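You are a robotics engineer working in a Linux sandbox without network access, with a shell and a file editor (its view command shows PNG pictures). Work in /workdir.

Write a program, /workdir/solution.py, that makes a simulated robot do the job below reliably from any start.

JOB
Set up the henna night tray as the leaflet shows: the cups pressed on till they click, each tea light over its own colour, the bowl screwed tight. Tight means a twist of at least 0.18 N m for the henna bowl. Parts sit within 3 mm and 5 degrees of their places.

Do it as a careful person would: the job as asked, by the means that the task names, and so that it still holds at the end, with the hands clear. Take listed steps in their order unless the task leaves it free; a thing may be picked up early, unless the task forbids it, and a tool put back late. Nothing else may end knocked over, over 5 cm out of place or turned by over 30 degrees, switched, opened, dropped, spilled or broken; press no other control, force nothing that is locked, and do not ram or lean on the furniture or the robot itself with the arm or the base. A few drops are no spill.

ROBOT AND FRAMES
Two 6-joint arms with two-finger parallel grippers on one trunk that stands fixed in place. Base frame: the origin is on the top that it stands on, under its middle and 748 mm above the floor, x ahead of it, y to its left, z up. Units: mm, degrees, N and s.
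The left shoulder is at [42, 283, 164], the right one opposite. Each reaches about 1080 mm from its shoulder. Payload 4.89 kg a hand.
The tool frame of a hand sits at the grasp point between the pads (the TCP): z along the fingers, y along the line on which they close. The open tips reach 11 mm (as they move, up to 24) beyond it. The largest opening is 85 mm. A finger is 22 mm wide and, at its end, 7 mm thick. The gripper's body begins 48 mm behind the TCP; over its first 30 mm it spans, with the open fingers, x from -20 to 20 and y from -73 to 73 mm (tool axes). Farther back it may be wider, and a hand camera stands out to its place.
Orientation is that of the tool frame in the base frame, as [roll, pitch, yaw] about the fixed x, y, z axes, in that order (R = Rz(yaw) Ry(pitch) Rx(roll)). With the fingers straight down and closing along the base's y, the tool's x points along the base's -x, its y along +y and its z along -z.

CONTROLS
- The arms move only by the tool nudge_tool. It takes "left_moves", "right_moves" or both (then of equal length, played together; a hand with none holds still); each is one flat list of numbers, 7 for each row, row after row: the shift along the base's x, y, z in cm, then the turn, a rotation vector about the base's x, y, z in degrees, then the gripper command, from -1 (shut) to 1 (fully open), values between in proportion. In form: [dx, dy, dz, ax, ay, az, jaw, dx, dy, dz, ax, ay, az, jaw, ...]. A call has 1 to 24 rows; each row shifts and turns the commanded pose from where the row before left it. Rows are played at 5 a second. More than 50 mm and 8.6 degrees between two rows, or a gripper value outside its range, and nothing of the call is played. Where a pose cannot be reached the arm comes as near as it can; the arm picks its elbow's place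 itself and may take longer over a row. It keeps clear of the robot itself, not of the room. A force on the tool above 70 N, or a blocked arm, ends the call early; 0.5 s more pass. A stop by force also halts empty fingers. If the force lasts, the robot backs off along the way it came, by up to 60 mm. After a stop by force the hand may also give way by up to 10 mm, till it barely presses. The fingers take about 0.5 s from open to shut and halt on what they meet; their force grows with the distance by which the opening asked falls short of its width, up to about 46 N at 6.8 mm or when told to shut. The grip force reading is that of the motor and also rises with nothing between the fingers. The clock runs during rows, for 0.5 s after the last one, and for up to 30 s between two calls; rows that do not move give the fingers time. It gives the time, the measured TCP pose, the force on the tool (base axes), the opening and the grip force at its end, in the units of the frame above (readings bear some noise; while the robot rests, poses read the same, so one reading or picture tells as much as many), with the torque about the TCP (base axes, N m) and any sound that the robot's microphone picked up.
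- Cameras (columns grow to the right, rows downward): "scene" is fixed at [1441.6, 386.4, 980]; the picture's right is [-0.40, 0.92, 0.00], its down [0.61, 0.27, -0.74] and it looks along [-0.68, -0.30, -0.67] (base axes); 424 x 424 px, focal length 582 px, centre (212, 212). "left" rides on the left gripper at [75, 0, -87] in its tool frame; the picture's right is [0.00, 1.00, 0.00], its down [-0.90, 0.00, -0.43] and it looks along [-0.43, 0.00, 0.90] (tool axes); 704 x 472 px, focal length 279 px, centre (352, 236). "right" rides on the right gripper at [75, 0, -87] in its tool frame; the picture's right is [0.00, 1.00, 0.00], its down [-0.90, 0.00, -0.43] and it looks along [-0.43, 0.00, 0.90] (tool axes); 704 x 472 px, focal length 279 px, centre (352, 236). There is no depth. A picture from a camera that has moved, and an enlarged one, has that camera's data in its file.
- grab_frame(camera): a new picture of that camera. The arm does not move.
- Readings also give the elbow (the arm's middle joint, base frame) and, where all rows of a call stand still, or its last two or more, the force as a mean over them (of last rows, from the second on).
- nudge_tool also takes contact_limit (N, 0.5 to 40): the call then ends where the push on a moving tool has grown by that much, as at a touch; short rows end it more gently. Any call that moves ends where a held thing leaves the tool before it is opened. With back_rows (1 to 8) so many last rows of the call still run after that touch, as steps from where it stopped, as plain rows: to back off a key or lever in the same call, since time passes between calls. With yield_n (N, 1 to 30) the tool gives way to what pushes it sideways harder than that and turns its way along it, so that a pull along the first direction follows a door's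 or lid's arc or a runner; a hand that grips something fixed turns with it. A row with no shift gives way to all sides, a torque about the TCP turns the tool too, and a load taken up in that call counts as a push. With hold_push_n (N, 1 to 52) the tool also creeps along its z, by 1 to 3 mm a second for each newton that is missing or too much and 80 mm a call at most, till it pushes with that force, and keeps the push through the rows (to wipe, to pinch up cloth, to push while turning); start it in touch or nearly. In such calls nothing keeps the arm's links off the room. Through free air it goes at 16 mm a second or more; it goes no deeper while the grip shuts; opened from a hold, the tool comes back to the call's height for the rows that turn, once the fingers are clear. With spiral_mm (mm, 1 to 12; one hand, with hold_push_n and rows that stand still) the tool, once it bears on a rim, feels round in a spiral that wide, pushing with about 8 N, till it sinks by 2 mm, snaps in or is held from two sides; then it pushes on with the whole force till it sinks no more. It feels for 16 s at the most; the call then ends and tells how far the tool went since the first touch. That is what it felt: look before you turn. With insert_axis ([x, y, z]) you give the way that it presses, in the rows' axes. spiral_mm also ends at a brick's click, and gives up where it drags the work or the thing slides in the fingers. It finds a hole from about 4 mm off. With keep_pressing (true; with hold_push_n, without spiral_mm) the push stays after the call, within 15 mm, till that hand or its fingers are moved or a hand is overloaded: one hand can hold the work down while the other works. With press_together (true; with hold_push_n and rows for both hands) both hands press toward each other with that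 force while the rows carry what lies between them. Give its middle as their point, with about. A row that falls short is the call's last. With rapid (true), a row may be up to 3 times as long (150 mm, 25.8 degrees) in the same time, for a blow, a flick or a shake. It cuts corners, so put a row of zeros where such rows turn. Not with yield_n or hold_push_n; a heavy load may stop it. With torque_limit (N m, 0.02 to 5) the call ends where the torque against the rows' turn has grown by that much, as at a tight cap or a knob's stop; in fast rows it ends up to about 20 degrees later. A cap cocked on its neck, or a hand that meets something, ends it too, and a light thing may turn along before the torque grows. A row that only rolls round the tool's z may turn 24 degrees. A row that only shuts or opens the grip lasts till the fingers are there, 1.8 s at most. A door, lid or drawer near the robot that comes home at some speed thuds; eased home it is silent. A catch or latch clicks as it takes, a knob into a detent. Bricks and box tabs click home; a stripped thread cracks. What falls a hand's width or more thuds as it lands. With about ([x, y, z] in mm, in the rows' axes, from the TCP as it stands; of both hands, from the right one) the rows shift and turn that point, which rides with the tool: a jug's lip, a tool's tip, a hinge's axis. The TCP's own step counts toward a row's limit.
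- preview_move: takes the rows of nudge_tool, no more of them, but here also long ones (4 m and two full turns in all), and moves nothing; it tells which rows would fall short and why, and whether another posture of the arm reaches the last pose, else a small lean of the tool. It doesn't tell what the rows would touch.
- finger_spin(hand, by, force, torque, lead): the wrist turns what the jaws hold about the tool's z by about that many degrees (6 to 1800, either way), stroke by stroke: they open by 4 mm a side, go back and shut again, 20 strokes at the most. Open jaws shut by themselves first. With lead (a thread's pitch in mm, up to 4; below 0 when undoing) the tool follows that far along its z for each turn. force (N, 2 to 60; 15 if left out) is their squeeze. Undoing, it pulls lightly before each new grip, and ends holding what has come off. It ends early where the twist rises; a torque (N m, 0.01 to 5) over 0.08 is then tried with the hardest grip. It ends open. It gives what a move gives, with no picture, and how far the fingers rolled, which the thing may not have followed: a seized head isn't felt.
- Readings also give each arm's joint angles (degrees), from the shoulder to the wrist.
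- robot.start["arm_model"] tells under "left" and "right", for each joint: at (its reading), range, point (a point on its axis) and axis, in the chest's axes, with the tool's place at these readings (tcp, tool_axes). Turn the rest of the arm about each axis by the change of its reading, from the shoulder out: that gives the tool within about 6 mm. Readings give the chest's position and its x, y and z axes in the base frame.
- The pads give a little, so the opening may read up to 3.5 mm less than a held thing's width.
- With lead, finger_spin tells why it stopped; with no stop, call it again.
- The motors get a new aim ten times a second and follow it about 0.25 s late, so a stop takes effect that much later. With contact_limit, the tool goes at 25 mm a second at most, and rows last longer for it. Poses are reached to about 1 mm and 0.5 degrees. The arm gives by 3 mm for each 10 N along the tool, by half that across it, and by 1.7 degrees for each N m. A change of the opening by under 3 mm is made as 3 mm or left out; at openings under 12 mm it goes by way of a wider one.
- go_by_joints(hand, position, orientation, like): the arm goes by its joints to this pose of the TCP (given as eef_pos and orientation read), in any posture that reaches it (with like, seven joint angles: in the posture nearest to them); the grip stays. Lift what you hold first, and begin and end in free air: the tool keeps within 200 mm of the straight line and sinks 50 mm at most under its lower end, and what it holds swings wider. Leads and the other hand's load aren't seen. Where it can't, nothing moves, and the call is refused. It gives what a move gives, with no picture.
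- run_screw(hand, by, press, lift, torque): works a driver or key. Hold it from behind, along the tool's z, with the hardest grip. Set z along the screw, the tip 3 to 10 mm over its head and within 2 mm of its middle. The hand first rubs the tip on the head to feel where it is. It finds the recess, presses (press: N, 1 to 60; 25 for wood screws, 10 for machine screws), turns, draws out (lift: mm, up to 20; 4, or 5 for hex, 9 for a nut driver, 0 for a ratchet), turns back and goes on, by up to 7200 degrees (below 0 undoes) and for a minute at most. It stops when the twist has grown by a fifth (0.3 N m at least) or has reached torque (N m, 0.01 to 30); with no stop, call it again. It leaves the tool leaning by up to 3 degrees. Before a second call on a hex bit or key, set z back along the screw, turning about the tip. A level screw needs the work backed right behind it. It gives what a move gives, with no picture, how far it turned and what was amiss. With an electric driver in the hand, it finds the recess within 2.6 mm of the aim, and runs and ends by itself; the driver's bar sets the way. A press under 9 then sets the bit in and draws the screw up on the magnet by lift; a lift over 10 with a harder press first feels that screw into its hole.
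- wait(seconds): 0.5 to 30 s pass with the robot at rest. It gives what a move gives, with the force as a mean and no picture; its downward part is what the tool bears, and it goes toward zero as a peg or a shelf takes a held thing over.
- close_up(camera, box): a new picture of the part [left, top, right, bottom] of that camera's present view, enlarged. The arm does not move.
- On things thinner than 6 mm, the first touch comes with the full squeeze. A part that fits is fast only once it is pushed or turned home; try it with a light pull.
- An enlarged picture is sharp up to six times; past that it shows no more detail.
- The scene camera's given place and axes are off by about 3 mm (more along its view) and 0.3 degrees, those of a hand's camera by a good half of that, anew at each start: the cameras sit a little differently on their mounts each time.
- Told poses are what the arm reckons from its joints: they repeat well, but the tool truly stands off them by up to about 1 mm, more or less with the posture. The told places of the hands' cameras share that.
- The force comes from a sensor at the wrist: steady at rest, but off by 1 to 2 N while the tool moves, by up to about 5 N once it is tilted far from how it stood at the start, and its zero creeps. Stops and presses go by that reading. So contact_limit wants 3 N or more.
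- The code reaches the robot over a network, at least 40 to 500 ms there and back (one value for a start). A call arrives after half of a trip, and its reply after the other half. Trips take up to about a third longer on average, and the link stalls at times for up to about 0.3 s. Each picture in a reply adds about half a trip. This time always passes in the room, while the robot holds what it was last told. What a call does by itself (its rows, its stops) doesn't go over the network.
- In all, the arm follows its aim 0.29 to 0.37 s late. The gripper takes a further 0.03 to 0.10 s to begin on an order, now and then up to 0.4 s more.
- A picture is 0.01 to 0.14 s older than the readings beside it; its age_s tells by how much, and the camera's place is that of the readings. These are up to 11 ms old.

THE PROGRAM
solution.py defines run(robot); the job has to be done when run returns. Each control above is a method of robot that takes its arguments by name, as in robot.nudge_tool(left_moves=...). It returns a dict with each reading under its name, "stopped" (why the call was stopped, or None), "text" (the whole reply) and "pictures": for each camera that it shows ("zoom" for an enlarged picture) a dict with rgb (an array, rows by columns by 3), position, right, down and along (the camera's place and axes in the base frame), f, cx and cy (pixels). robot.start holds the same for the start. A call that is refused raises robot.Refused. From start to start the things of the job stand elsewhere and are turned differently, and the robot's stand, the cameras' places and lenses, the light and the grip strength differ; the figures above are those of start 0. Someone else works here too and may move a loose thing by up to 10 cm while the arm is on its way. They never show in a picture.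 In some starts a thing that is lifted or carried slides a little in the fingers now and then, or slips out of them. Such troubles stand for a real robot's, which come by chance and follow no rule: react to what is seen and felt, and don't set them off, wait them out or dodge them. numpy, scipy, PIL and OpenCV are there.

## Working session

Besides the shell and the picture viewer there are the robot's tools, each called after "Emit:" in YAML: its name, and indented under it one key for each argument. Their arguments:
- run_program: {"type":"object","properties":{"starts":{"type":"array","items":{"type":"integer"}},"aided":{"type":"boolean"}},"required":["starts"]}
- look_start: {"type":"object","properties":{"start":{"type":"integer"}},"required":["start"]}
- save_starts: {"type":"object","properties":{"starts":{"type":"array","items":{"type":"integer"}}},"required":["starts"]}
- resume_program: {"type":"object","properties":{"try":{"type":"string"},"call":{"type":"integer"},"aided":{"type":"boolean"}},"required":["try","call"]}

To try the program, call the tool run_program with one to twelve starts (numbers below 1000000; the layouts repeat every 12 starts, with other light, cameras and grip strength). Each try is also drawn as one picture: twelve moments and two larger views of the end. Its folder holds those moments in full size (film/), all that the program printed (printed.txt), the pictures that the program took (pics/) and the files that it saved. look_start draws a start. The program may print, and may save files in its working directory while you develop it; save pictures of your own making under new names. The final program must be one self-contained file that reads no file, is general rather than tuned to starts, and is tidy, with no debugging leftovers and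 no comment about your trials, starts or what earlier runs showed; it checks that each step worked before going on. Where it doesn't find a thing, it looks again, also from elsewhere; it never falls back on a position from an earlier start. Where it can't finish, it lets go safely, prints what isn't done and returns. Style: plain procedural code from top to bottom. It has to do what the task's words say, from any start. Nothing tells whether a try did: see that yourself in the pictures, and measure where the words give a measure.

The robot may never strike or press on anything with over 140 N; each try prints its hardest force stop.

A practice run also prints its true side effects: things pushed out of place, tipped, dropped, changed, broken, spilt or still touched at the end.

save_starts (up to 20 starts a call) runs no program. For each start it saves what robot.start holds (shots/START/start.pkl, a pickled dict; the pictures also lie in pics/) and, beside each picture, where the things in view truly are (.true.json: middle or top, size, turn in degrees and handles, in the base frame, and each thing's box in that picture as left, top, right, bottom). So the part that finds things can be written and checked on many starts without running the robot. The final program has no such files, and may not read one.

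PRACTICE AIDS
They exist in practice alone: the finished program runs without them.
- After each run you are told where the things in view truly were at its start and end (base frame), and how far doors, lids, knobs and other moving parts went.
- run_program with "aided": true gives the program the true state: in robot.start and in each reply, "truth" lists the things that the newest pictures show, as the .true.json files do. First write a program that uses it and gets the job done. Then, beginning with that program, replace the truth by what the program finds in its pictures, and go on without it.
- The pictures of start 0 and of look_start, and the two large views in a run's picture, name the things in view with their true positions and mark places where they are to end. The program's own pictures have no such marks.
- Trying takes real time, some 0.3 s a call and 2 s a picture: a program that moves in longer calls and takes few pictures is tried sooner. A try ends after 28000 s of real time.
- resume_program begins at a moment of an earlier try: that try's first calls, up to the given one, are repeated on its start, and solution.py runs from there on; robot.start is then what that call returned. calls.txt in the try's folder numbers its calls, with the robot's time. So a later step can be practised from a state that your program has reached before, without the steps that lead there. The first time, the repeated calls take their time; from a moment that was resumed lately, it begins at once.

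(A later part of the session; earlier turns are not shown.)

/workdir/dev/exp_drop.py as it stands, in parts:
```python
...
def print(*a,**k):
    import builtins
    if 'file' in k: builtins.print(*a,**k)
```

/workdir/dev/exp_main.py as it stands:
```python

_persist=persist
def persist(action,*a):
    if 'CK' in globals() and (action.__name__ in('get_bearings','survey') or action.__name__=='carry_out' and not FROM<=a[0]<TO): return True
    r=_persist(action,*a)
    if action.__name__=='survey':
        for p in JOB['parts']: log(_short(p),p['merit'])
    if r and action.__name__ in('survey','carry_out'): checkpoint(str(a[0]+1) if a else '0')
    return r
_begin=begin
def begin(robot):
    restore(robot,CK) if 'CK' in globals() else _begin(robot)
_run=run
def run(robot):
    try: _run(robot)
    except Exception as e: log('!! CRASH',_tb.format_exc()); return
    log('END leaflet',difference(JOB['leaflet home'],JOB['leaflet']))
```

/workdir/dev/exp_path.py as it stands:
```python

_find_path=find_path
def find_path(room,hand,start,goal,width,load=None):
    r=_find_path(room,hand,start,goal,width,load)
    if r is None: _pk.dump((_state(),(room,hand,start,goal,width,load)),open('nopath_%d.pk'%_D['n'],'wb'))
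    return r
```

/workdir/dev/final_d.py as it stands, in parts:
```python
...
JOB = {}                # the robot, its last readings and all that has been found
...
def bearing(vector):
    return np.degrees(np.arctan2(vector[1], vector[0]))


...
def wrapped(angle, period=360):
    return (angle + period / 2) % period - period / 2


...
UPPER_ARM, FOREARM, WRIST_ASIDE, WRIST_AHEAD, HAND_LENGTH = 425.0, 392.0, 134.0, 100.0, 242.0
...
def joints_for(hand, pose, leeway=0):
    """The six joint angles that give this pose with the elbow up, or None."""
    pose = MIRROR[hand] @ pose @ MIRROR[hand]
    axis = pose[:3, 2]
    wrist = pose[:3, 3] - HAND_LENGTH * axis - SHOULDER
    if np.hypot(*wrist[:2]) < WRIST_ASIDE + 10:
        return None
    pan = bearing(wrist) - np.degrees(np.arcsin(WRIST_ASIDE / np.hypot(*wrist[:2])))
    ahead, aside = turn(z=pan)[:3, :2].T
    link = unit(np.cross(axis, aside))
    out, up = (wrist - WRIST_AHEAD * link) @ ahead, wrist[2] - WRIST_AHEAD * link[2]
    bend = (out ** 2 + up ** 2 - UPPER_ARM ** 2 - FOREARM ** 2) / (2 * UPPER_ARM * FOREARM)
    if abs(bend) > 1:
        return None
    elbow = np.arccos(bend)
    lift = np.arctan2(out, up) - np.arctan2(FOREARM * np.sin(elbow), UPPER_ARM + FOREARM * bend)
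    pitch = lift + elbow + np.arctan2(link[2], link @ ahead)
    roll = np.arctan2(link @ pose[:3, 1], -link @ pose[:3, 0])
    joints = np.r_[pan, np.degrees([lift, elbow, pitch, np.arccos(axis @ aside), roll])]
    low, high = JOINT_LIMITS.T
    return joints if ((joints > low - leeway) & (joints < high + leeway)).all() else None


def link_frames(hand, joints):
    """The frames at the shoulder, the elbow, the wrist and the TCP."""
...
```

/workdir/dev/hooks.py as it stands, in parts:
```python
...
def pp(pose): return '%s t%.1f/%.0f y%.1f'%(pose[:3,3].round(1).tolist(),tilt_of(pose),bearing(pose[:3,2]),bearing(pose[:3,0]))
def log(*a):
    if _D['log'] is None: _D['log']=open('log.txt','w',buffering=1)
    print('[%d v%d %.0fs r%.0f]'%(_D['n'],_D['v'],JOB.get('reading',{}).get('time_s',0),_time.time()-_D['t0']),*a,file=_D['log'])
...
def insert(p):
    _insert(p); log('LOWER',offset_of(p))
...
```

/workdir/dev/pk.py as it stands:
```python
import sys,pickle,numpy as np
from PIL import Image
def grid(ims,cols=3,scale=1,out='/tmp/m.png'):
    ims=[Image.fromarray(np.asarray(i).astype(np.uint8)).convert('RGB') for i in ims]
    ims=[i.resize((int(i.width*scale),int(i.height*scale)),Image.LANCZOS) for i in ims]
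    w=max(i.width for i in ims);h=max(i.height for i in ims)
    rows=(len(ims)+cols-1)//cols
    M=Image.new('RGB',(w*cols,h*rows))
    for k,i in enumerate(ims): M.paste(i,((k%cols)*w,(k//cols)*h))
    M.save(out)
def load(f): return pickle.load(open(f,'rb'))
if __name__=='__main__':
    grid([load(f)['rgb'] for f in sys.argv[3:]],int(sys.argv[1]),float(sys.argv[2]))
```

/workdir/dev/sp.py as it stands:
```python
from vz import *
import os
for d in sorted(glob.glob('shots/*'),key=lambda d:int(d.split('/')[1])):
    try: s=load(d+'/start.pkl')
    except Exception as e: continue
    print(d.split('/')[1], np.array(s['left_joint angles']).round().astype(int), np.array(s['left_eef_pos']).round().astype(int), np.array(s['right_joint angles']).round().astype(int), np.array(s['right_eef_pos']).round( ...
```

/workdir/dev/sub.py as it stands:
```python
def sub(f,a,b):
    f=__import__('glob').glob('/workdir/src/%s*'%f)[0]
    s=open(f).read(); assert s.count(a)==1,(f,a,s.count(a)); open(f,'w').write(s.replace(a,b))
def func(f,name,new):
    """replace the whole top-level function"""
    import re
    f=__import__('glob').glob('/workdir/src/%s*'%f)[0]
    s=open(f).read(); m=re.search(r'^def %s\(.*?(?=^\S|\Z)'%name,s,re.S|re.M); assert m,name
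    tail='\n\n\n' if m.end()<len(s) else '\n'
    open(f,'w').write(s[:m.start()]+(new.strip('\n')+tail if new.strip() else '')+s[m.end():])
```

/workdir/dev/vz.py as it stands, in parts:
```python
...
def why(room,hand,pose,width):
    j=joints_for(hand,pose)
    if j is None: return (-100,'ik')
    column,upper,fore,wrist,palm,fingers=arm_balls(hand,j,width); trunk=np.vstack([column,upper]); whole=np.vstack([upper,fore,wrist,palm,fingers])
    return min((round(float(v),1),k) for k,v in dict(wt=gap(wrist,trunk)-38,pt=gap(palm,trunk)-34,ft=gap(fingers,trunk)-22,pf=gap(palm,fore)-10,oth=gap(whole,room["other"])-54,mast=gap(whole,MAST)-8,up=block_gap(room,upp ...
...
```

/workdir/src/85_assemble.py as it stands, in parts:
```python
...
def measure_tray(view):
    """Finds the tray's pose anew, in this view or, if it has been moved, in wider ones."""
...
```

Emit:
run_program:
  starts: [229,234,238,94]

```text
start 229: the program crashed; ended at 161 s after 81 calls; force stops 0; side effects: none; picture: runs/056_start229/film.png
truly, at the start (base frame, mm): henna tray middle [463.0, 58.0, 44.0], turned 89.0 degrees; turned pillar middle [493.0, 428.0, 37.0], turned 88.0 degrees; cone carrier middle [558.0, 310.0, 15.0], turned 118.0 degrees; domed lid middle [586.0, -155.0, 25.0], turned 89.0 degrees; bridal henna cone middle [407.0, 277.0, 66.0], turned 88.0 degrees; tea light middle [458.0, -232.0, 14.0], turned 89.0 degrees; bridal henna cone middle [409.0, 327.0, 66.0], turned 88.0 degrees; tea light middle [547.0, -346.0, 14.0], turned -152.0 degrees; bridal henna cone middle [411.0, 377.0, 66.0], turned 88.0 degrees; tea light middle [602.0, -237.0, 14.0], turned 154.0 degrees; bridal henna cone middle [413.0, 427.0, 66.0], turned 88.0 degrees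; tea light middle [514.0, -175.0, 14.0], turned 174.0 degrees; henna bowl middle [603.0, 496.0, 20.0], turned 175.0 degrees; candle cup middle [379.0, -333.0, 18.0], turned -1.0 degrees; candle cup middle [365.0, -221.0, 18.0], turned 107.0 degrees; candle cup middle [283.0, -160.0, 10.0], turned 65.0 degrees
truly, at the end (base frame, mm): henna tray middle [463.0, 58.0, 44.0], turned 89.0 degrees; turned pillar middle [493.0, 428.0, 37.0], turned 88.0 degrees; cone carrier middle [558.0, 310.0, 15.0], turned 118.0 degrees; domed lid middle [586.0, -155.0, 25.0], turned 89.0 degrees; bridal henna cone middle [407.0, 277.0, 66.0], turned 88.0 degrees; tea light middle [458.0, -232.0, 14.0], turned 89.0 degrees; bridal henna cone middle [409.0, 327.0, 66.0], turned 88.0 degrees; tea light middle [547.0, -346.0, 14.0], turned -152.0 degrees; bridal henna cone middle [411.0, 377.0, 66.0], turned 88.0 degrees; tea light middle [602.0, -237.0, 14.0], turned 154.0 degrees; bridal henna cone middle [413.0, 427.0, 66.0], turned 88.0 degrees; tea light middle [514.0, -175.0, 14.0], turned 174.0 degrees; henna bowl middle [603.0, 496.0, 20.0], turned 175.0 degrees; candle cup middle [379.0, -333.0, 18.0], turned -1.0 degrees; candle cup middle [365.0, -221.0, 18.0], turned 107.0 degrees; candle cup middle [283.0, -160.0, 10.0], turned 65.0 degrees
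Setback: no clear way for the left hand.
Setback: no clear way for the left hand.
Setback: no clear way for the left hand.
Setback: no clear way for the left hand.
Setback: no clear way for the left hand.
Setback: no clear way for the left hand.
Setback: no clear way for the left hand.
Setback: no clear way for the left hand.
Setback: no clear way for the left hand.
Not done: all steps, as the things could not be found.
Traceback (most recent call last):
  File "solution.py", line 2241, in run
    log('END leaflet',difference(JOB['leaflet home'],JOB['leaflet']))
                                 ~~~^^^^^^^^^^^^^^^^
KeyError: 'leaflet home'

start 234: the program ran to its end; ended at 809 s after 362 calls; force stops 0; side effects: none; picture: runs/056_start234/film.png
truly, at the start (base frame, mm): henna tray middle [502.0, 59.0, 38.0], turned 97.0 degrees; turned pillar middle [468.0, 419.0, 30.0], turned 94.0 degrees; cone carrier middle [608.0, 304.0, 8.0], turned 178.0 degrees; domed lid middle [638.0, -137.0, 18.0], turned -145.0 degrees; bridal henna cone middle [399.0, 259.0, 59.0], turned 94.0 degrees; tea light middle [531.0, -235.0, 7.0], turned -20.0 degrees; bridal henna cone middle [395.0, 309.0, 59.0], turned 94.0 degrees; tea light middle [464.0, -237.0, 7.0], turned -59.0 degrees; bridal henna cone middle [392.0, 359.0, 59.0], turned 94.0 degrees; tea light middle [606.0, -234.0, 7.0], turned 94.0 degrees; bridal henna cone middle [389.0, 408.0, 59.0], turned 94.0 degrees; tea light middle [520.0, -168.0, 7.0], turned -49.0 degrees; henna bowl middle [311.0, 420.0, 14.0], turned 35.0 degrees; candle cup middle [431.0, -323.0, 11.0], turned 4.0 degrees; candle cup middle [392.0, -251.0, 11.0], turned -180.0 degrees; candle cup middle [366.0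, -174.0, 8.0], turned -25.0 degrees
truly, at the end (base frame, mm): henna tray middle [500.0, 59.0, 38.0], turned 103.0 degrees; turned pillar middle [501.0, 59.0, 27.0], turned 62.0 degrees; cone carrier middle [500.0, 59.0, 67.0], turned -167.0 degrees; domed lid middle [501.0, 60.0, 129.0], turned -113.0 degrees; bridal henna cone middle [510.0, 7.0, 56.0], turned -103.0 degrees; tea light middle [416.0, 111.0, 20.0], turned -53.0 degrees; bridal henna cone middle [552.0, 70.0, 56.0], turned -163.0 degrees; tea light middle [448.0, -24.0, 20.0], turned -106.0 degrees; bridal henna cone middle [489.0, 108.0, 56.0], turned 91.0 degrees; tea light middle [583.0, 6.0, 20.0], turned -149.0 degrees; bridal henna cone middle [450.0, 48.0, 56.0], turned 140.0 degrees; tea light middle [553.0, 142.0, 20.0], turned 39.0 degrees; henna bowl middle [500.0, 59.0, 96.0], turned -45.0 degrees; candle cup middle [417.0, 111.0, 8.0], turned 62.0 degrees; candle cup middle [552.0, 142.0, 8.0], turned -77.0 degrees; candle cup middle [583.0, 7.0, 8.0], turned 31.0 degrees

start 238: the program ran to its end; ended at 813 s after 361 calls; force stops 0; side effects: none; picture: runs/056_start238/film.png
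truly, at the start (base frame, mm): henna tray middle [531.0, -22.0, 42.0], turned 86.0 degrees; turned pillar middle [544.0, 341.0, 34.0], turned 86.0 degrees; cone carrier middle [605.0, 221.0, 12.0], turned 116.0 degrees; domed lid middle [604.0, -216.0, 22.0], turned 78.0 degrees; bridal henna cone middle [452.0, 192.0, 63.0], turned 86.0 degrees; tea light middle [504.0, -306.0, 11.0], turned -128.0 degrees; bridal henna cone middle [456.0, 242.0, 63.0], turned 86.0 degrees; tea light middle [597.0, -413.0, 11.0], turned 26.0 degrees; bridal henna cone middle [460.0, 292.0, 63.0], turned 86.0 degrees; tea light middle [627.0, -333.0, 11.0], turned -57.0 degrees; bridal henna cone middle [464.0, 342.0, 63.0], turned 86.0 degrees; tea light middle [522.0, -224.0, 11.0], turned 29.0 degrees; henna bowl middle [714.0, 388.0, 18.0], turned -43.0 degrees; candle cup middle [402.0, -388.0, 15.0], turned -4.0 degrees; candle cup middle [408.0, -311.0, 15.0], turned -4.0 degrees; candle cup middle [354.0, -233.0, 11.0], turned -163.0 degrees
truly, at the end (base frame, mm): henna tray middle [530.0, -21.0, 42.0], turned 85.0 degrees; turned pillar middle [530.0, -21.0, 31.0], turned 48.0 degrees; cone carrier middle [530.0, -22.0, 71.0], turned 85.0 degrees; domed lid middle [531.0, -21.0, 133.0], turned 104.0 degrees; bridal henna cone middle [534.0, 31.0, 60.0], turned 66.0 degrees; tea light middle [466.0, 53.0, 25.0], turned -12.0 degrees; bridal henna cone middle [480.0, -17.0, 60.0], turned 160.0 degrees; tea light middle [605.0, 42.0, 25.0], turned 126.0 degrees; bridal henna cone middle [527.0, -73.0, 60.0], turned 96.0 degrees; tea light middle [594.0, -96.0, 25.0], turned 59.0 degrees; bridal henna cone middle [584.0, -26.0, 60.0], turned 164.0 degrees; tea light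 middle [456.0, -84.0, 25.0], turned -36.0 degrees; henna bowl middle [530.0, -21.0, 100.0], turned -150.0 degrees; candle cup middle [605.0, 42.0, 13.0], turned -53.0 degrees; candle cup middle [456.0, -85.0, 13.0], turned 81.0 degrees; candle cup middle [467.0, 53.0, 13.0], turned -132.0 degrees
Setback: the left hand did not arrive (stopped in row 5 (left hand): the held thing left the tool; the commanded pose is now the measured one).

start 94: the program ran to its end; ended at 808 s after 345 calls; force stops 0; side effects: none; picture: runs/056_start94/film.png
truly, at the start (base frame, mm): henna tray middle [531.0, -22.0, 45.0], turned 86.0 degrees; turned pillar middle [544.0, 341.0, 37.0], turned 86.0 degrees; cone carrier middle [605.0, 221.0, 15.0], turned 116.0 degrees; domed lid middle [604.0, -216.0, 25.0], turned 78.0 degrees; bridal henna cone middle [452.0, 192.0, 66.0], turned 86.0 degrees; tea light middle [504.0, -306.0, 14.0], turned -128.0 degrees; bridal henna cone middle [456.0, 242.0, 66.0], turned 86.0 degrees; tea light middle [597.0, -413.0, 14.0], turned 26.0 degrees; bridal henna cone middle [460.0, 292.0, 66.0], turned 86.0 degrees; tea light middle [627.0, -333.0, 14.0], turned -57.0 degrees; bridal henna cone middle [464.0, 342.0, 66.0], turned 86.0 degrees; tea light middle [522.0, -224.0, 14.0], turned 29.0 degrees; henna bowl middle [714.0, 388.0, 21.0], turned -43.0 degrees; candle cup middle [402.0, -388.0, 18.0], turned -4.0 degrees; candle cup middle [408.0, -311.0, 18.0], turned -4.0 degrees; candle cup middle [354.0, -233.0, 14.0], turned -163.0 degrees
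truly, at the end (base frame, mm): henna tray middle [530.0, -21.0, 45.0], turned 86.0 degrees; turned pillar middle [531.0, -21.0, 34.0], turned 48.0 degrees; cone carrier middle [530.0, -21.0, 74.0], turned 86.0 degrees; domed lid middle [530.0, -21.0, 136.0], turned 103.0 degrees; bridal henna cone middle [534.0, 31.0, 63.0], turned 67.0 degrees; tea light middle [465.0, 52.0, 27.0], turned -11.0 degrees; bridal henna cone middle [477.0, -18.0, 63.0], turned 157.0 degrees; tea light middle [604.0, 44.0, 27.0], turned 127.0 degrees; bridal henna cone middle [527.0, -74.0, 63.0], turned 97.0 degrees; tea light middle [595.0, -95.0, 27.0], turned 44.0 degrees; bridal henna cone middle [583.0, -25.0, 63.0], turned 171.0 degrees; tea light middle [456.0, -85.0, 27.0], turned -21.0 degrees; henna bowl middle [530.0, -21.0, 103.0], turned -149.0 degrees; candle cup middle [604.0, 44.0, 15.0], turned -53.0 degrees; candle cup middle [456.0, -85.0, 15.0], turned 82.0 degrees; candle cup middle [465.0, 53.0, 15.0], turned -113.0 degrees
```

```bash
cd /workdir && head -24 runs/056_start229/log.txt | cut -c1-330; ls runs/056_start229 | grep nopath
```

```text
[1 v0 2s r1]    . go_by_ l 0 {'position': [160.75896556231254, 607.0564678384011, 404.87037070860856], 'orientation': [-179.9647318417313, 0.06619031323138763, 140.75002037157708], 'like': [157.3, -73.9, 0.0, 95.32499999999999, 21.424999999999997, 90.07499999999999, 118.05000000000001]} [160.6, 607.0, 405.2] [-179.8, 0.1, 140.6]
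[2 v0 4s r2]    . go_by_ l 0 {'position': [98.28562654391799, 581.0377625625715, 546.3208039847332], 'orientation': [179.9902026903964, 0.04903073268838103, 101.39999580798705], 'like': [157.3, -52.6, 0.0, 73.55, 20.95, 90.05, 78.7]} [98.3, 581.3, 546.0] [-179.9, 0.1, 101.4] F [1.3, -0.6, -0.6] Mz -0.01 w 85.2 0.1 
[3 v0 6s r3]    . go_by_ l 0 {'position': [-6.731507888429672, 537.2226022014843, 652.4803893383944], 'orientation': [179.9806678198553, 0.01585139805787364, 62.0499973257883], 'like': [157.3, -31.299999999999997, 0.0, 51.775000000000006, 20.475, 90.025, 39.349999999999994]} [-7.0, 537.4, 652.7] [179.9, 0.0, 62.2] F [0.7, -0.5, 
[4 v0 8s r4]    . go_by_ l 0 {'position': [-139.56789989561148, 481.7703943366681, 709.0028023782645], 'orientation': [180.0, 2.5444437451708134e-14, 22.7], 'like': [157.3, -10.0, 0.0, 30.0, 20.0, 90.0, 0.0]} [-140.3, 481.6, 708.5] [-180.0, 0.2, 22.8] F [0.8, -0.3, -0.4] Mz -0.01 w 85.2 0.1 
[5 v0 10s r5]    . nudge_ l 1  [-138.6, 482.3, 708.4] [-180.0, 0.2, 22.8] F [0.4, -0.5, -0.5] Mz -0.01 w 85.2 0.1 
[6 v0 12s r6]    . nudge_ r 7  [604.5, -282.2, 529.2] [-180.0, 0.1, 180.0] F [-0.6, 1.1, 0.3] Mz 0.0 w 85.2 0.0 
[9 v3 12s r12] = spot_tray (v1, [450, 0, 0], 600) -> ([468.0, 60.0, 0.0] t0.0/0 y-90.0, 0.72)  
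[9 v3 12s r14] = spot_tray (v2, [450, 0, 0], 600) -> ([312.0, -72.0, 0.0] t0.0/0 y81.0, 0.08)  
[9 v3 12s r16] = spot_tray (v3, [450, 0, 0], 600) -> ([462.0, 60.0, 0.0] t0.0/0 y-90.0, 0.70)  
[9 v3 12s r18] > calibrate_hand (right)
[9 v3 12s r18] !! calibrate_hand Setback('no clear way for the left hand') 
[9 v3 12s r18] > back_off (left)
[9 v3 12s r18] > back_off (right)
[10 v3 23s r22]    . go_by_ l 0 {'position': [-138.57599768934938, 482.1853160175898, 708.6974616404464], 'orientation': [180.0, 0.15000000000000338, 22.7], 'like': [157.3, -10.3, 0.0, 30.375, 20.225, 90.0, 0.0]} [-138.6, 482.3, 708.4] [-180.0, 0.2, 22.8] F [0.9, -0.4, -0.5] Mz 0.0 w 85.2 0.1 
[11 v3 25s r23]    . go_by_ l 0 {'position': [-138.90651504041818, 482.04705761468125, 708.8004021113939], 'orientation': [180.0, 0.1000000000000065, 22.69999999999999], 'like': [157.3, -10.2, 0.0, 30.25, 20.15, 90.0, 0.0]} [-138.6, 482.3, 708.4] [-180.0, 0.2, 22.8] F [0.8, -0.3, -0.5] Mz -0.01 w 85.2 0.1 
[12 v3 26s r23]    . go_by_ l 0 {'position': [-139.2371497342994, 481.90875012621103, 708.9021824715599], 'orientation': [180.0, 0.05000000000002233, 22.7], 'like': [157.3, -10.1, 0.0, 30.125, 20.075, 90.0, 0.0]} [-138.6, 482.3, 708.4] [-180.0, 0.2, 22.8] F [0.9, -0.4, -0.4] Mz -0.01 w 85.2 0.1 
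[13 v3 27s r24]    . go_by_ l 0 {'position': [-139.56789989561148, 481.7703943366681, 709.0028023782645], 'orientation': [180.0, 2.5444437451708134e-14, 22.7], 'like': [157.3, -10.0, 0.0, 30.0, 20.0, 90.0, 0.0]} [-139.8, 481.9, 709.5] [-180.0, 0.2, 22.8] F [0.7, -0.6, -0.6] Mz -0.01 w 85.2 0.1 
[14 v3 29s r25]    . nudge_ l 1  [-138.8, 482.2, 708.3] [-180.0, 0.2, 22.8] F [0.9, 0.0, -0.1] Mz 0.0 w 85.2 0.0 
[15 v3 30s r25]    . nudge_ r 1  [604.4, -282.1, 529.4] [-180.0, 0.0, 180.0] F [-0.5, 1.1, 0.2] Mz -0.01 w 85.2 0.1 
[18 v6 30s r30] = spot_tray (v4, [450, 0, 0], 600) -> ([468.0, 60.0, 0.0] t0.0/0 y-90.0, 0.71) borne 0.44 
[18 v6 30s r32] = spot_tray (v5, [450, 0, 0], 600) -> ([312.0, -72.0, 0.0] t0.0/0 y-99.0, 0.07)  
[18 v6 30s r34] = spot_tray (v6, [450, 0, 0], 600) -> ([462.0, 60.0, 0.0] t0.0/0 y-90.0, 0.70)  
[18 v6 30s r36] > calibrate_hand (right)
[18 v6 30s r36] !! calibrate_hand Setback('no clear way for the left hand') 
nopath_18.pk
nopath_27.pk
nopath_36.pk
nopath_45.pk
nopath_54.pk
nopath_63.pk
nopath_72.pk
nopath_81.pk
nopath_9.pk
```

View /workdir/runs/056_start229/film.png

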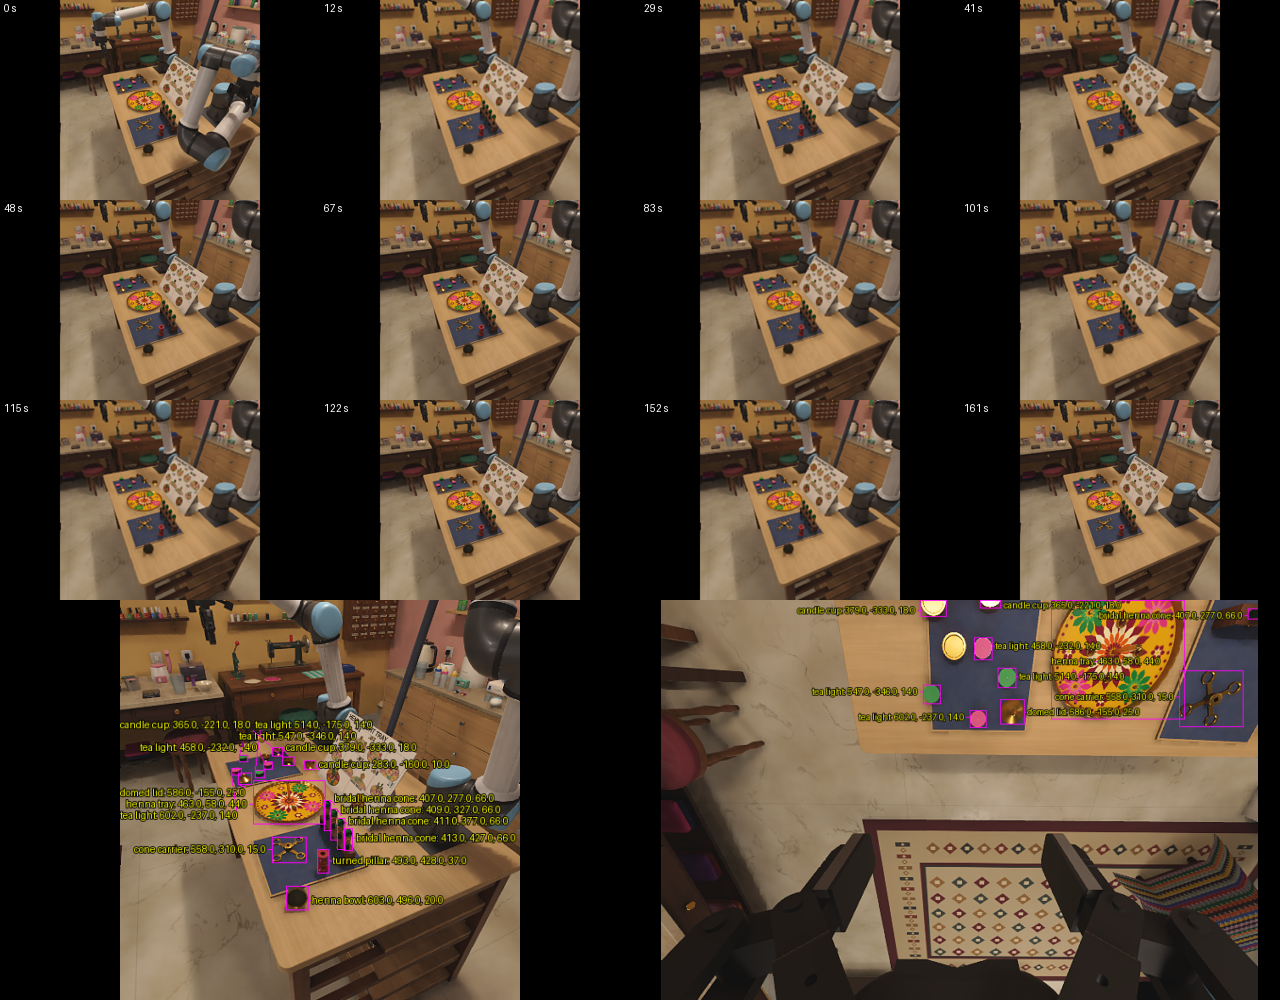

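```bash
cd /workdir && cat > dev/e4.py <<'E'
import sys; sys.path.insert(0,'dev')
from sub import *
sub('60','''    pan = bearing(wrist) - np.degrees(np.arcsin(WRIST_ASIDE / np.hypot(*wrist[:2])))
''','''    pan = wrapped(bearing(wrist) - np.degrees(np.arcsin(WRIST_ASIDE / np.hypot(*wrist[:2]))))
''')
E
./py dev/e4.py; cat > dev/c6.py <<'E'
from vz import *
st,(room,hand,start,goal,width,ld)=load('runs/056_start229/nopath_9.pk'); JOB.update(st)
print(joints_for(hand,start),joints_for(hand,goal),pp(JOB['leaflet']))
legs=find_path(room,hand,start,goal,width,ld)
if legs:
    for l in legs:
        for p in l[::4]: print(joints_for(hand,p),why(room,hand,p,width))
else:
    for pan in range(160,0,-10): print(pan,why(room,hand,link_frames(hand,(pan,-10,30,20,90,0))[3],85))
E
./py dev/c6.py; sed -i "s/log('END leaflet',difference(JOB\['leaflet home'\],JOB\['leaflet'\]))/log('END leaflet','leaflet home' in JOB and difference(JOB['leaflet home'],JOB['leaflet']))/" dev/exp_main.py; ./mk dev/hooks.py dev/exp_main.py dev/exp_path.py
```

```text
[157.31 -10.26  30.46  20.25  90.     0.04] [ 22.3 -10.   30.   20.   90.    0. ] [274.88 115.4   -5.4 ] tilt 0.0 az -71 yaw 92.2
[153.56 -10.26  30.44  20.25  90.     0.04] (62.6, 'pf')
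[138.56 -10.23  30.39  20.22  90.     0.04] (62.6, 'pf')
[123.56 -10.2   30.34  20.19  90.     0.03] (62.5, 'pf')
[108.56 -10.17  30.29  20.16  90.     0.03] (62.5, 'pf')
[ 93.56 -10.14  30.24  20.13  90.     0.02] (62.5, 'pf')
[ 78.56 -10.11  30.19  20.11  90.     0.02] (62.4, 'pf')
[ 63.55 -10.08  30.14  20.08  90.     0.01] (62.4, 'pf')
[ 48.55 -10.05  30.09  20.05  90.     0.01] (62.4, 'pf')
[ 33.55 -10.02  30.04  20.02  90.     0.  ] (62.3, 'pf')
2247 solution.py
```

Emit:
save_starts:
  starts: [2005,2017,2029,2041,2053,2065,2077,2089,2101,2113,2011,2023,2035,2047,2059,2071,2083,2095,2107,2119]

```text
shots/2005: start.pkl, pics/000_scene.true.json, pics/000_right.true.json, pics/000_left.true.json
shots/2017: start.pkl, pics/000_scene.true.json, pics/000_right.true.json, pics/000_left.true.json
shots/2029: start.pkl, pics/000_scene.true.json, pics/000_right.true.json, pics/000_left.true.json
shots/2041: start.pkl, pics/000_scene.true.json, pics/000_right.true.json, pics/000_left.true.json
shots/2053: start.pkl, pics/000_scene.true.json, pics/000_right.true.json, pics/000_left.true.json
shots/2065: start.pkl, pics/000_scene.true.json, pics/000_right.true.json, pics/000_left.true.json
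shots/2077: start.pkl, pics/000_scene.true.json, pics/000_right.true.json, pics/000_left.true.json
shots/2089: start.pkl, pics/000_scene.true.json, pics/000_right.true.json, pics/000_left.true.json
shots/2101: start.pkl, pics/000_scene.true.json, pics/000_right.true.json, pics/000_left.true.json
shots/2113: start.pkl, pics/000_scene.true.json, pics/000_right.true.json, pics/000_left.true.json
start 2011: the simulator could not run this start; take another
shots/2023: start.pkl, pics/000_scene.true.json, pics/000_right.true.json, pics/000_left.true.json
shots/2035: start.pkl, pics/000_scene.true.json, pics/000_right.true.json, pics/000_left.true.json
shots/2047: start.pkl, pics/000_scene.true.json, pics/000_right.true.json, pics/000_left.true.json
shots/2059: start.pkl, pics/000_scene.true.json, pics/000_right.true.json, pics/000_left.true.json
start 2071: the simulator could not run this start; take another
shots/2083: start.pkl, pics/000_scene.true.json, pics/000_right.true.json, pics/000_left.true.json
start 2095: the simulator could not run this start; take another
start 2107: the simulator could not run this start; take another
shots/2119: start.pkl, pics/000_scene.true.json, pics/000_right.true.json, pics/000_left.true.json
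```

```bash
cd /workdir && ./py dev/sp.py | grep '^2... '
```

```text
2005 [ 20 -18   0 105  87  90  20] [349 171 346] [ 0 15  0 84 99 90  0] [ 653 -282  272]
2017 [  6 -18   0 106  88  90   6] [406 246 338] [ 0 15  0 84 99 90  0] [ 654 -282  272]
2023 [ 15 -24   0 105  81  90  15] [328 207 370] [ 0 15  0 84 99 90  0] [ 653 -282  272]
2029 [  5  -4   0 104 100  90   5] [502 250 279] [ 0 14  0 84 98 90  1] [ 654 -282  278]
2035 [ 24 -14   0  98  84  90  24] [361 143 373] [ 0 15  0 84 99 90  0] [ 654 -282  272]
2041 [ 18 -21   0 111  90  90  18] [340 187 316] [ 0 14  0 84 99 90  0] [ 653 -282  273]
2047 [ 14 -32   0 135 131  90  14] [374 202 272] [ 0 15  0 84 99 90  0] [ 654 -282  273]
2053 [  7 -17   0 111  94  90   7] [409 242 299] [ 0 15  0 84 99 90  0] [ 653 -282  272]
2059 [ 14 -16   0  91  75  90  14] [374 202 434] [ 0 15  0 84 99 90  0] [ 654 -282  272]
2065 [ 18 -22   0 108  87  90  18] [338 191 338] [ 0 15  0 84 99 90  0] [ 653 -281  272]
2077 [ 21 -18   0 103  86  90  21] [352 165 356] [ 0 15  0 84 99 90  0] [ 654 -282  272]
2083 [15 -6  0 80 74 90 15] [441 177 451] [ 0 15  0 84 99 90  0] [ 654 -282  272]
2089 [ 14 -27   0 112  85  90  14] [320 220 333] [ 0 15  0 84 99 90  0] [ 653 -282  272]
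2101 [ 16 -24   0 117  92  90  16] [329 206 294] [ 0 15  0 84 99 90  0] [ 654 -282  272]
2113 [ 5 -5  0 98 93 90  5] [502 249 323] [ 0 15  0 84 99 90  0] [ 654 -282  272]
2119 [ 21 -15   0  88  72  90  21] [352 165 450] [ 0 15  0 84 99 90  0] [ 653 -282  272]
```

Emit:
run_program:
  starts: [229,240,241,242,243,244,245,246,247,248,249,250]

```text
start 229: the program ran to its end; ended at 1054 s after 390 calls; force stops 0; side effects: none; picture: runs/058_start229/film.png
truly, at the start (base frame, mm): henna tray middle [463.0, 58.0, 44.0], turned 89.0 degrees; turned pillar middle [493.0, 428.0, 37.0], turned 88.0 degrees; cone carrier middle [558.0, 310.0, 15.0], turned 118.0 degrees; domed lid middle [586.0, -155.0, 25.0], turned 89.0 degrees; bridal henna cone middle [407.0, 277.0, 66.0], turned 88.0 degrees; tea light middle [458.0, -232.0, 14.0], turned 89.0 degrees; bridal henna cone middle [409.0, 327.0, 66.0], turned 88.0 degrees; tea light middle [547.0, -346.0, 14.0], turned -152.0 degrees; bridal henna cone middle [411.0, 377.0, 66.0], turned 88.0 degrees; tea light middle [602.0, -237.0, 14.0], turned 154.0 degrees; bridal henna cone middle [413.0, 427.0, 66.0], turned 88.0 degrees; tea light middle [514.0, -175.0, 14.0], turned 174.0 degrees; henna bowl middle [603.0, 496.0, 20.0], turned 175.0 degrees; candle cup middle [379.0, -333.0, 18.0], turned -1.0 degrees; candle cup middle [365.0, -221.0, 18.0], turned 107.0 degrees; candle cup middle [283.0, -160.0, 10.0], turned 65.0 degrees
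truly, at the end (base frame, mm): henna tray middle [458.0, 62.0, 44.0], turned 97.0 degrees; turned pillar middle [458.0, 62.0, 33.0], turned 52.0 degrees; cone carrier middle [458.0, 62.0, 73.0], turned 98.0 degrees; domed lid middle [458.0, 63.0, 135.0], turned 126.0 degrees; bridal henna cone middle [465.0, 10.0, 63.0], turned 110.0 degrees; tea light middle [536.0, 3.0, 27.0], turned 127.0 degrees; bridal henna cone middle [511.0, 69.0, 63.0], turned -175.0 degrees; tea light middle [399.0, -16.0, 27.0], turned -175.0 degrees; bridal henna cone middle [452.0, 114.0, 63.0], turned 95.0 degrees; tea light middle [380.0, 122.0, 27.0], turned 131.0 degrees; bridal henna cone middle [407.0, 57.0, 63.0], turned 122.0 degrees; tea light middle [518.0, 139.0, 27.0], turned -89.0 degrees; henna bowl middle [458.0, 62.0, 102.0], turned 91.0 degrees; candle cup middle [399.0, -15.0, 15.0], turned 22.0 degrees; candle cup middle [536.0, 3.0, 15.0], turned -141.0 degrees; candle cup middle [518.0, 140.0, 15.0], turned 13.0 degrees
Setback: the lid is no longer where it was.

start 240: the simulator could not run this start; take another

start 241: the program ran to its end; ended at 838 s after 372 calls; force stops 0; side effects: none; picture: runs/058_start241/film.png
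truly, at the start (base frame, mm): henna tray middle [463.0, 58.0, 42.0], turned 89.0 degrees; turned pillar middle [493.0, 428.0, 34.0], turned 88.0 degrees; cone carrier middle [558.0, 310.0, 12.0], turned 118.0 degrees; domed lid middle [586.0, -155.0, 22.0], turned 89.0 degrees; bridal henna cone middle [407.0, 277.0, 63.0], turned 88.0 degrees; tea light middle [458.0, -232.0, 11.0], turned 89.0 degrees; bridal henna cone middle [409.0, 327.0, 63.0], turned 88.0 degrees; tea light middle [547.0, -346.0, 11.0], turned -152.0 degrees; bridal henna cone middle [411.0, 377.0, 63.0], turned 88.0 degrees; tea light middle [602.0, -237.0, 11.0], turned 154.0 degrees; bridal henna cone middle [413.0, 427.0, 63.0], turned 88.0 degrees; tea light middle [514.0, -175.0, 11.0], turned 174.0 degrees; henna bowl middle [603.0, 496.0, 17.0], turned 175.0 degrees; candle cup middle [379.0, -333.0, 15.0], turned -1.0 degrees; candle cup middle [365.0, -221.0, 15.0], turned 107.0 degrees; candle cup middle [283.0, -160.0, 7.0], turned 65.0 degrees
truly, at the end (base frame, mm): henna tray middle [455.0, 52.0, 42.0], turned 89.0 degrees; turned pillar middle [455.0, 52.0, 31.0], turned 51.0 degrees; cone carrier middle [455.0, 52.0, 71.0], turned 88.0 degrees; domed lid middle [455.0, 52.0, 133.0], turned 118.0 degrees; bridal henna cone middle [454.0, -1.0, 60.0], turned 106.0 degrees; tea light middle [523.0, -20.0, 24.0], turned 118.0 degrees; bridal henna cone middle [508.0, 52.0, 60.0], turned 172.0 degrees; tea light middle [384.0, -15.0, 24.0], turned 178.0 degrees; bridal henna cone middle [457.0, 104.0, 60.0], turned 86.0 degrees; tea light middle [388.0, 122.0, 24.0], turned 123.0 degrees; bridal henna cone middle [402.0, 52.0, 60.0], turned 131.0 degrees; tea light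 middle [526.0, 119.0, 24.0], turned -97.0 degrees; henna bowl middle [455.0, 52.0, 100.0], turned 77.0 degrees; candle cup middle [384.0, -16.0, 12.0], turned 13.0 degrees; candle cup middle [523.0, -19.0, 12.0], turned -149.0 degrees; candle cup middle [526.0, 119.0, 12.0], turned -2.0 degrees
Setback: the left hand did not arrive (stopped in row 5 (left hand): the held thing left the tool; the commanded pose is now the measured one).

start 242: the simulator could not run this start; take another

start 243: the program ran to its end; ended at 780 s after 350 calls; force stops 0; side effects: none; picture: runs/058_start243/film.png
truly, at the start (base frame, mm): henna tray middle [484.0, 24.0, 41.0], turned 90.0 degrees; turned pillar middle [479.0, 399.0, 33.0], turned 88.0 degrees; cone carrier middle [545.0, 281.0, 11.0], turned 118.0 degrees; domed lid middle [583.0, -172.0, 21.0], turned -76.0 degrees; bridal henna cone middle [394.0, 247.0, 62.0], turned 88.0 degrees; tea light middle [535.0, -251.0, 10.0], turned -89.0 degrees; bridal henna cone middle [396.0, 297.0, 62.0], turned 88.0 degrees; tea light middle [603.0, -357.0, 10.0], turned 46.0 degrees; bridal henna cone middle [397.0, 347.0, 62.0], turned 88.0 degrees; tea light middle [592.0, -280.0, 10.0], turned -33.0 degrees; bridal henna cone middle [399.0, 397.0, 62.0], turned 88.0 degrees; tea light middle [459.0, -182.0, 10.0], turned 88.0 degrees; henna bowl middle [604.0, 389.0, 22.0], turned -2.0 degrees; candle cup middle [376.0, -335.0, 14.0], turned -2.0 degrees; candle cup middle [364.0, -259.0, 14.0], turned -120.0 degrees; candle cup middle [341.0, -183.0, 14.0], turned 84.0 degrees
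truly, at the end (base frame, mm): henna tray middle [481.0, 27.0, 41.0], turned 90.0 degrees; turned pillar middle [482.0, 27.0, 30.0], turned 36.0 degrees; cone carrier middle [481.0, 26.0, 70.0], turned 89.0 degrees; domed lid middle [482.0, 27.0, 132.0], turned -47.0 degrees; bridal henna cone middle [481.0, -24.0, 59.0], turned 103.0 degrees; tea light middle [551.0, -43.0, 23.0], turned -44.0 degrees; bridal henna cone middle [533.0, 24.0, 59.0], turned -166.0 degrees; tea light middle [412.0, -42.0, 23.0], turned 15.0 degrees; bridal henna cone middle [482.0, 79.0, 59.0], turned 87.0 degrees; tea light middle [412.0, 96.0, 23.0], turned 12.0 degrees; bridal henna cone middle [428.0, 27.0, 59.0], turned 132.0 degrees; tea light middle [551.0, 96.0, 23.0], turned 88.0 degrees; henna bowl middle [481.0, 27.0, 99.0], turned -68.0 degrees; candle cup middle [412.0, 96.0, 11.0], turned 133.0 degrees; candle cup middle [551.0, 96.0, 11.0], turned -136.0 degrees; candle cup middle [550.0, -43.0, 11.0], turned -171.0 degrees
Setback: the cup is no longer where it was.

start 244: the simulator could not run this start; take another

start 245: the simulator could not run this start; take another

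start 246: the program ran to its end; ended at 828 s after 378 calls; force stops 0; side effects: none; picture: runs/058_start246/film.png
truly, at the start (base frame, mm): henna tray middle [502.0, 59.0, 39.0], turned 97.0 degrees; turned pillar middle [468.0, 419.0, 31.0], turned 94.0 degrees; cone carrier middle [608.0, 304.0, 9.0], turned 178.0 degrees; domed lid middle [638.0, -137.0, 19.0], turned -145.0 degrees; bridal henna cone middle [399.0, 259.0, 60.0], turned 94.0 degrees; tea light middle [531.0, -235.0, 8.0], turned -20.0 degrees; bridal henna cone middle [395.0, 309.0, 60.0], turned 94.0 degrees; tea light middle [464.0, -237.0, 8.0], turned -59.0 degrees; bridal henna cone middle [392.0, 359.0, 60.0], turned 94.0 degrees; tea light middle [606.0, -234.0, 8.0], turned 94.0 degrees; bridal henna cone middle [389.0, 408.0, 60.0], turned 94.0 degrees; tea light middle [520.0, -168.0, 8.0], turned -49.0 degrees; henna bowl middle [311.0, 420.0, 15.0], turned 35.0 degrees; candle cup middle [431.0, -323.0, 12.0], turned 4.0 degrees; candle cup middle [392.0, -251.0, 12.0], turned -180.0 degrees; candle cup middle [366.0, -174.0, 9.0], turned -25.0 degrees
truly, at the end (base frame, mm): henna tray middle [500.0, 58.0, 39.0], turned 97.0 degrees; turned pillar middle [500.0, 59.0, 28.0], turned 57.0 degrees; cone carrier middle [500.0, 59.0, 68.0], turned -173.0 degrees; domed lid middle [500.0, 60.0, 130.0], turned -121.0 degrees; bridal henna cone middle [506.0, 6.0, 57.0], turned -109.0 degrees; tea light middle [423.0, 119.0, 21.0], turned 92.0 degrees; bridal henna cone middle [550.0, 66.0, 57.0], turned 175.0 degrees; tea light middle [439.0, -19.0, 21.0], turned -113.0 degrees; bridal henna cone middle [495.0, 111.0, 57.0], turned -79.0 degrees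; tea light middle [577.0, -2.0, 21.0], turned -155.0 degrees; bridal henna cone middle [449.0, 52.0, 57.0], turned 175.0 degrees; tea light middle [560.0, 135.0, 21.0], turned -132.0 degrees; henna bowl middle [500.0, 58.0, 97.0], turned -78.0 degrees; candle cup middle [423.0, 119.0, 9.0], turned 56.0 degrees; candle cup middle [560.0, 136.0, 9.0], turned -83.0 degrees; candle cup middle [577.0, -2.0, 9.0], turned 29.0 degrees
Setback: the lid is no longer where it was.

start 247: the simulator could not run this start; take another

start 248: the simulator could not run this start; take another

start 249: the program ran to its end; ended at 853 s after 351 calls; force stops 0; side effects: none; picture: runs/058_start249/film.png
truly, at the start (base frame, mm): henna tray middle [384.0, 23.0, 39.0], turned 44.0 degrees; turned pillar middle [653.0, 253.0, 31.0], turned 67.0 degrees; cone carrier middle [618.0, 122.0, 9.0], turned -29.0 degrees; domed lid middle [292.0, -212.0, 19.0], turned 36.0 degrees; bridal henna cone middle [467.0, 239.0, 60.0], turned 45.0 degrees; tea light middle [176.0, -169.0, 8.0], turned 3.0 degrees; bridal henna cone middle [502.0, 274.0, 60.0], turned 45.0 degrees; tea light middle [121.0, -308.0, 8.0], turned 139.0 degrees; bridal henna cone middle [538.0, 309.0, 60.0], turned 45.0 degrees; tea light middle [209.0, -218.0, 8.0], turned 119.0 degrees; bridal henna cone middle [573.0, 344.0, 60.0], turned 45.0 degrees; tea light middle [280.0, -134.0, 8.0], turned -70.0 degrees; henna bowl middle [747.0, 188.0, 20.0], turned 51.0 degrees; candle cup middle [45.0, -139.0, 12.0], turned -54.0 degrees; candle cup middle [108.0, -93.0, 12.0], turned -54.0 degrees; candle cup middle [165.0, -19.0, 12.0], turned -50.0 degrees
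truly, at the end (base frame, mm): henna tray middle [382.0, 24.0, 39.0], turned 45.0 degrees; turned pillar middle [382.0, 25.0, 28.0], turned 36.0 degrees; cone carrier middle [382.0, 25.0, 68.0], turned -46.0 degrees; domed lid middle [383.0, 24.0, 130.0], turned 65.0 degrees; bridal henna cone middle [420.0, 61.0, 57.0], turned -136.0 degrees; tea light middle [383.0, 122.0, 21.0], turned 108.0 degrees; bridal henna cone middle [345.0, 62.0, 57.0], turned 104.0 degrees; tea light middle [480.0, 24.0, 21.0], turned -131.0 degrees; bridal henna cone middle [344.0, -10.0, 57.0], turned 44.0 degrees; tea light middle [381.0, -73.0, 21.0], turned -137.0 degrees; bridal henna cone middle [417.0, -12.0, 57.0], turned 73.0 degrees; tea light middle [284.0, 25.0, 21.0], turned -131.0 degrees; henna bowl middle [382.0, 24.0, 97.0], turned 0.0 degrees; candle cup middle [480.0, 24.0, 9.0], turned -114.0 degrees; candle cup middle [284.0, 25.0, 9.0], turned -114.0 degrees; candle cup middle [383.0, 122.0, 9.0], turned 12.0 degrees
Setback: the cup is no longer where it was.

start 250: the program ran to its end; ended at 809 s after 344 calls; force stops 0; side effects: none; picture: runs/058_start250/film.png
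truly, at the start (base frame, mm): henna tray middle [531.0, -22.0, 39.0], turned 86.0 degrees; turned pillar middle [544.0, 341.0, 31.0], turned 86.0 degrees; cone carrier middle [605.0, 221.0, 9.0], turned 116.0 degrees; domed lid middle [604.0, -216.0, 19.0], turned 78.0 degrees; bridal henna cone middle [452.0, 192.0, 60.0], turned 86.0 degrees; tea light middle [504.0, -306.0, 8.0], turned -128.0 degrees; bridal henna cone middle [456.0, 242.0, 60.0], turned 86.0 degrees; tea light middle [597.0, -414.0, 8.0], turned 26.0 degrees; bridal henna cone middle [460.0, 292.0, 60.0], turned 86.0 degrees; tea light middle [627.0, -333.0, 8.0], turned -57.0 degrees; bridal henna cone middle [464.0, 342.0, 60.0], turned 86.0 degrees; tea light middle [522.0, -224.0, 8.0], turned 29.0 degrees; henna bowl middle [714.0, 388.0, 15.0], turned -43.0 degrees; candle cup middle [402.0, -388.0, 12.0], turned -4.0 degrees; candle cup middle [408.0, -311.0, 12.0], turned -4.0 degrees; candle cup middle [354.0, -233.0, 8.0], turned -163.0 degrees
truly, at the end (base frame, mm): henna tray middle [476.0, -1.0, 39.0], turned 86.0 degrees; turned pillar middle [476.0, -1.0, 28.0], turned 48.0 degrees; cone carrier middle [477.0, -1.0, 68.0], turned 86.0 degrees; domed lid middle [476.0, -1.0, 130.0], turned 113.0 degrees; bridal henna cone middle [479.0, 50.0, 57.0], turned 67.0 degrees; tea light middle [412.0, 73.0, 22.0], turned -162.0 degrees; bridal henna cone middle [424.0, 3.0, 57.0], turned 157.0 degrees; tea light middle [551.0, 63.0, 22.0], turned 143.0 degrees; bridal henna cone middle [474.0, -54.0, 57.0], turned 97.0 degrees; tea light middle [541.0, -76.0, 22.0], turned 59.0 degrees; bridal henna cone middle [528.0, -5.0, 57.0], turned 171.0 degrees; tea light middle [402.0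, -65.0, 22.0], turned -20.0 degrees; henna bowl middle [476.0, -1.0, 97.0], turned -150.0 degrees; candle cup middle [550.0, 63.0, 10.0], turned 112.0 degrees; candle cup middle [402.0, -66.0, 10.0], turned 82.0 degrees; candle cup middle [412.0, 73.0, 10.0], turned -117.0 degrees
```

```bash
cd /workdir && cat > dev/tm.py <<'E'
import sys,re,glob,numpy as np
for d in sorted(sum([glob.glob('runs/%s*'%a) for a in sys.argv[1:]],[])):
    try: L=open(d+'/log.txt').read().split('\n')
    except Exception: continue
    last=None; what=''
    for l in L:
        m=re.search(r'> (\w+) \(<(\w+)',l)
        if m: what=m[1]+' '+m[2]
        m=re.search(r'^\[(\d+) .*= measure_tray.*\[([-\d.]+), ([-\d.]+), [-\d.]+\] t\S+ y(\S+)',l)
        if m:
            p=np.array([m[2],m[3],m[4]],float)
            if last is not None and np.abs(p-last[1])[:2].max()>5: print(d[5:],last[0],m[1],last[2],'->',what,(p-last[1]).round(1))
            last=(m[1],p,what)
E
./py dev/tm.py 058 056 054 044 037 033
```

```text
033_start85 178 228 line_up light -> line_up pillar [-12.7  -1.8  -0.2]
054_start232 95 102 line_up cup -> line_up cup [ 0.3 -7.5 -0.2]
058_start241 68 75 line_up cup -> line_up cup [-5.7 -6.5  0.1]
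```

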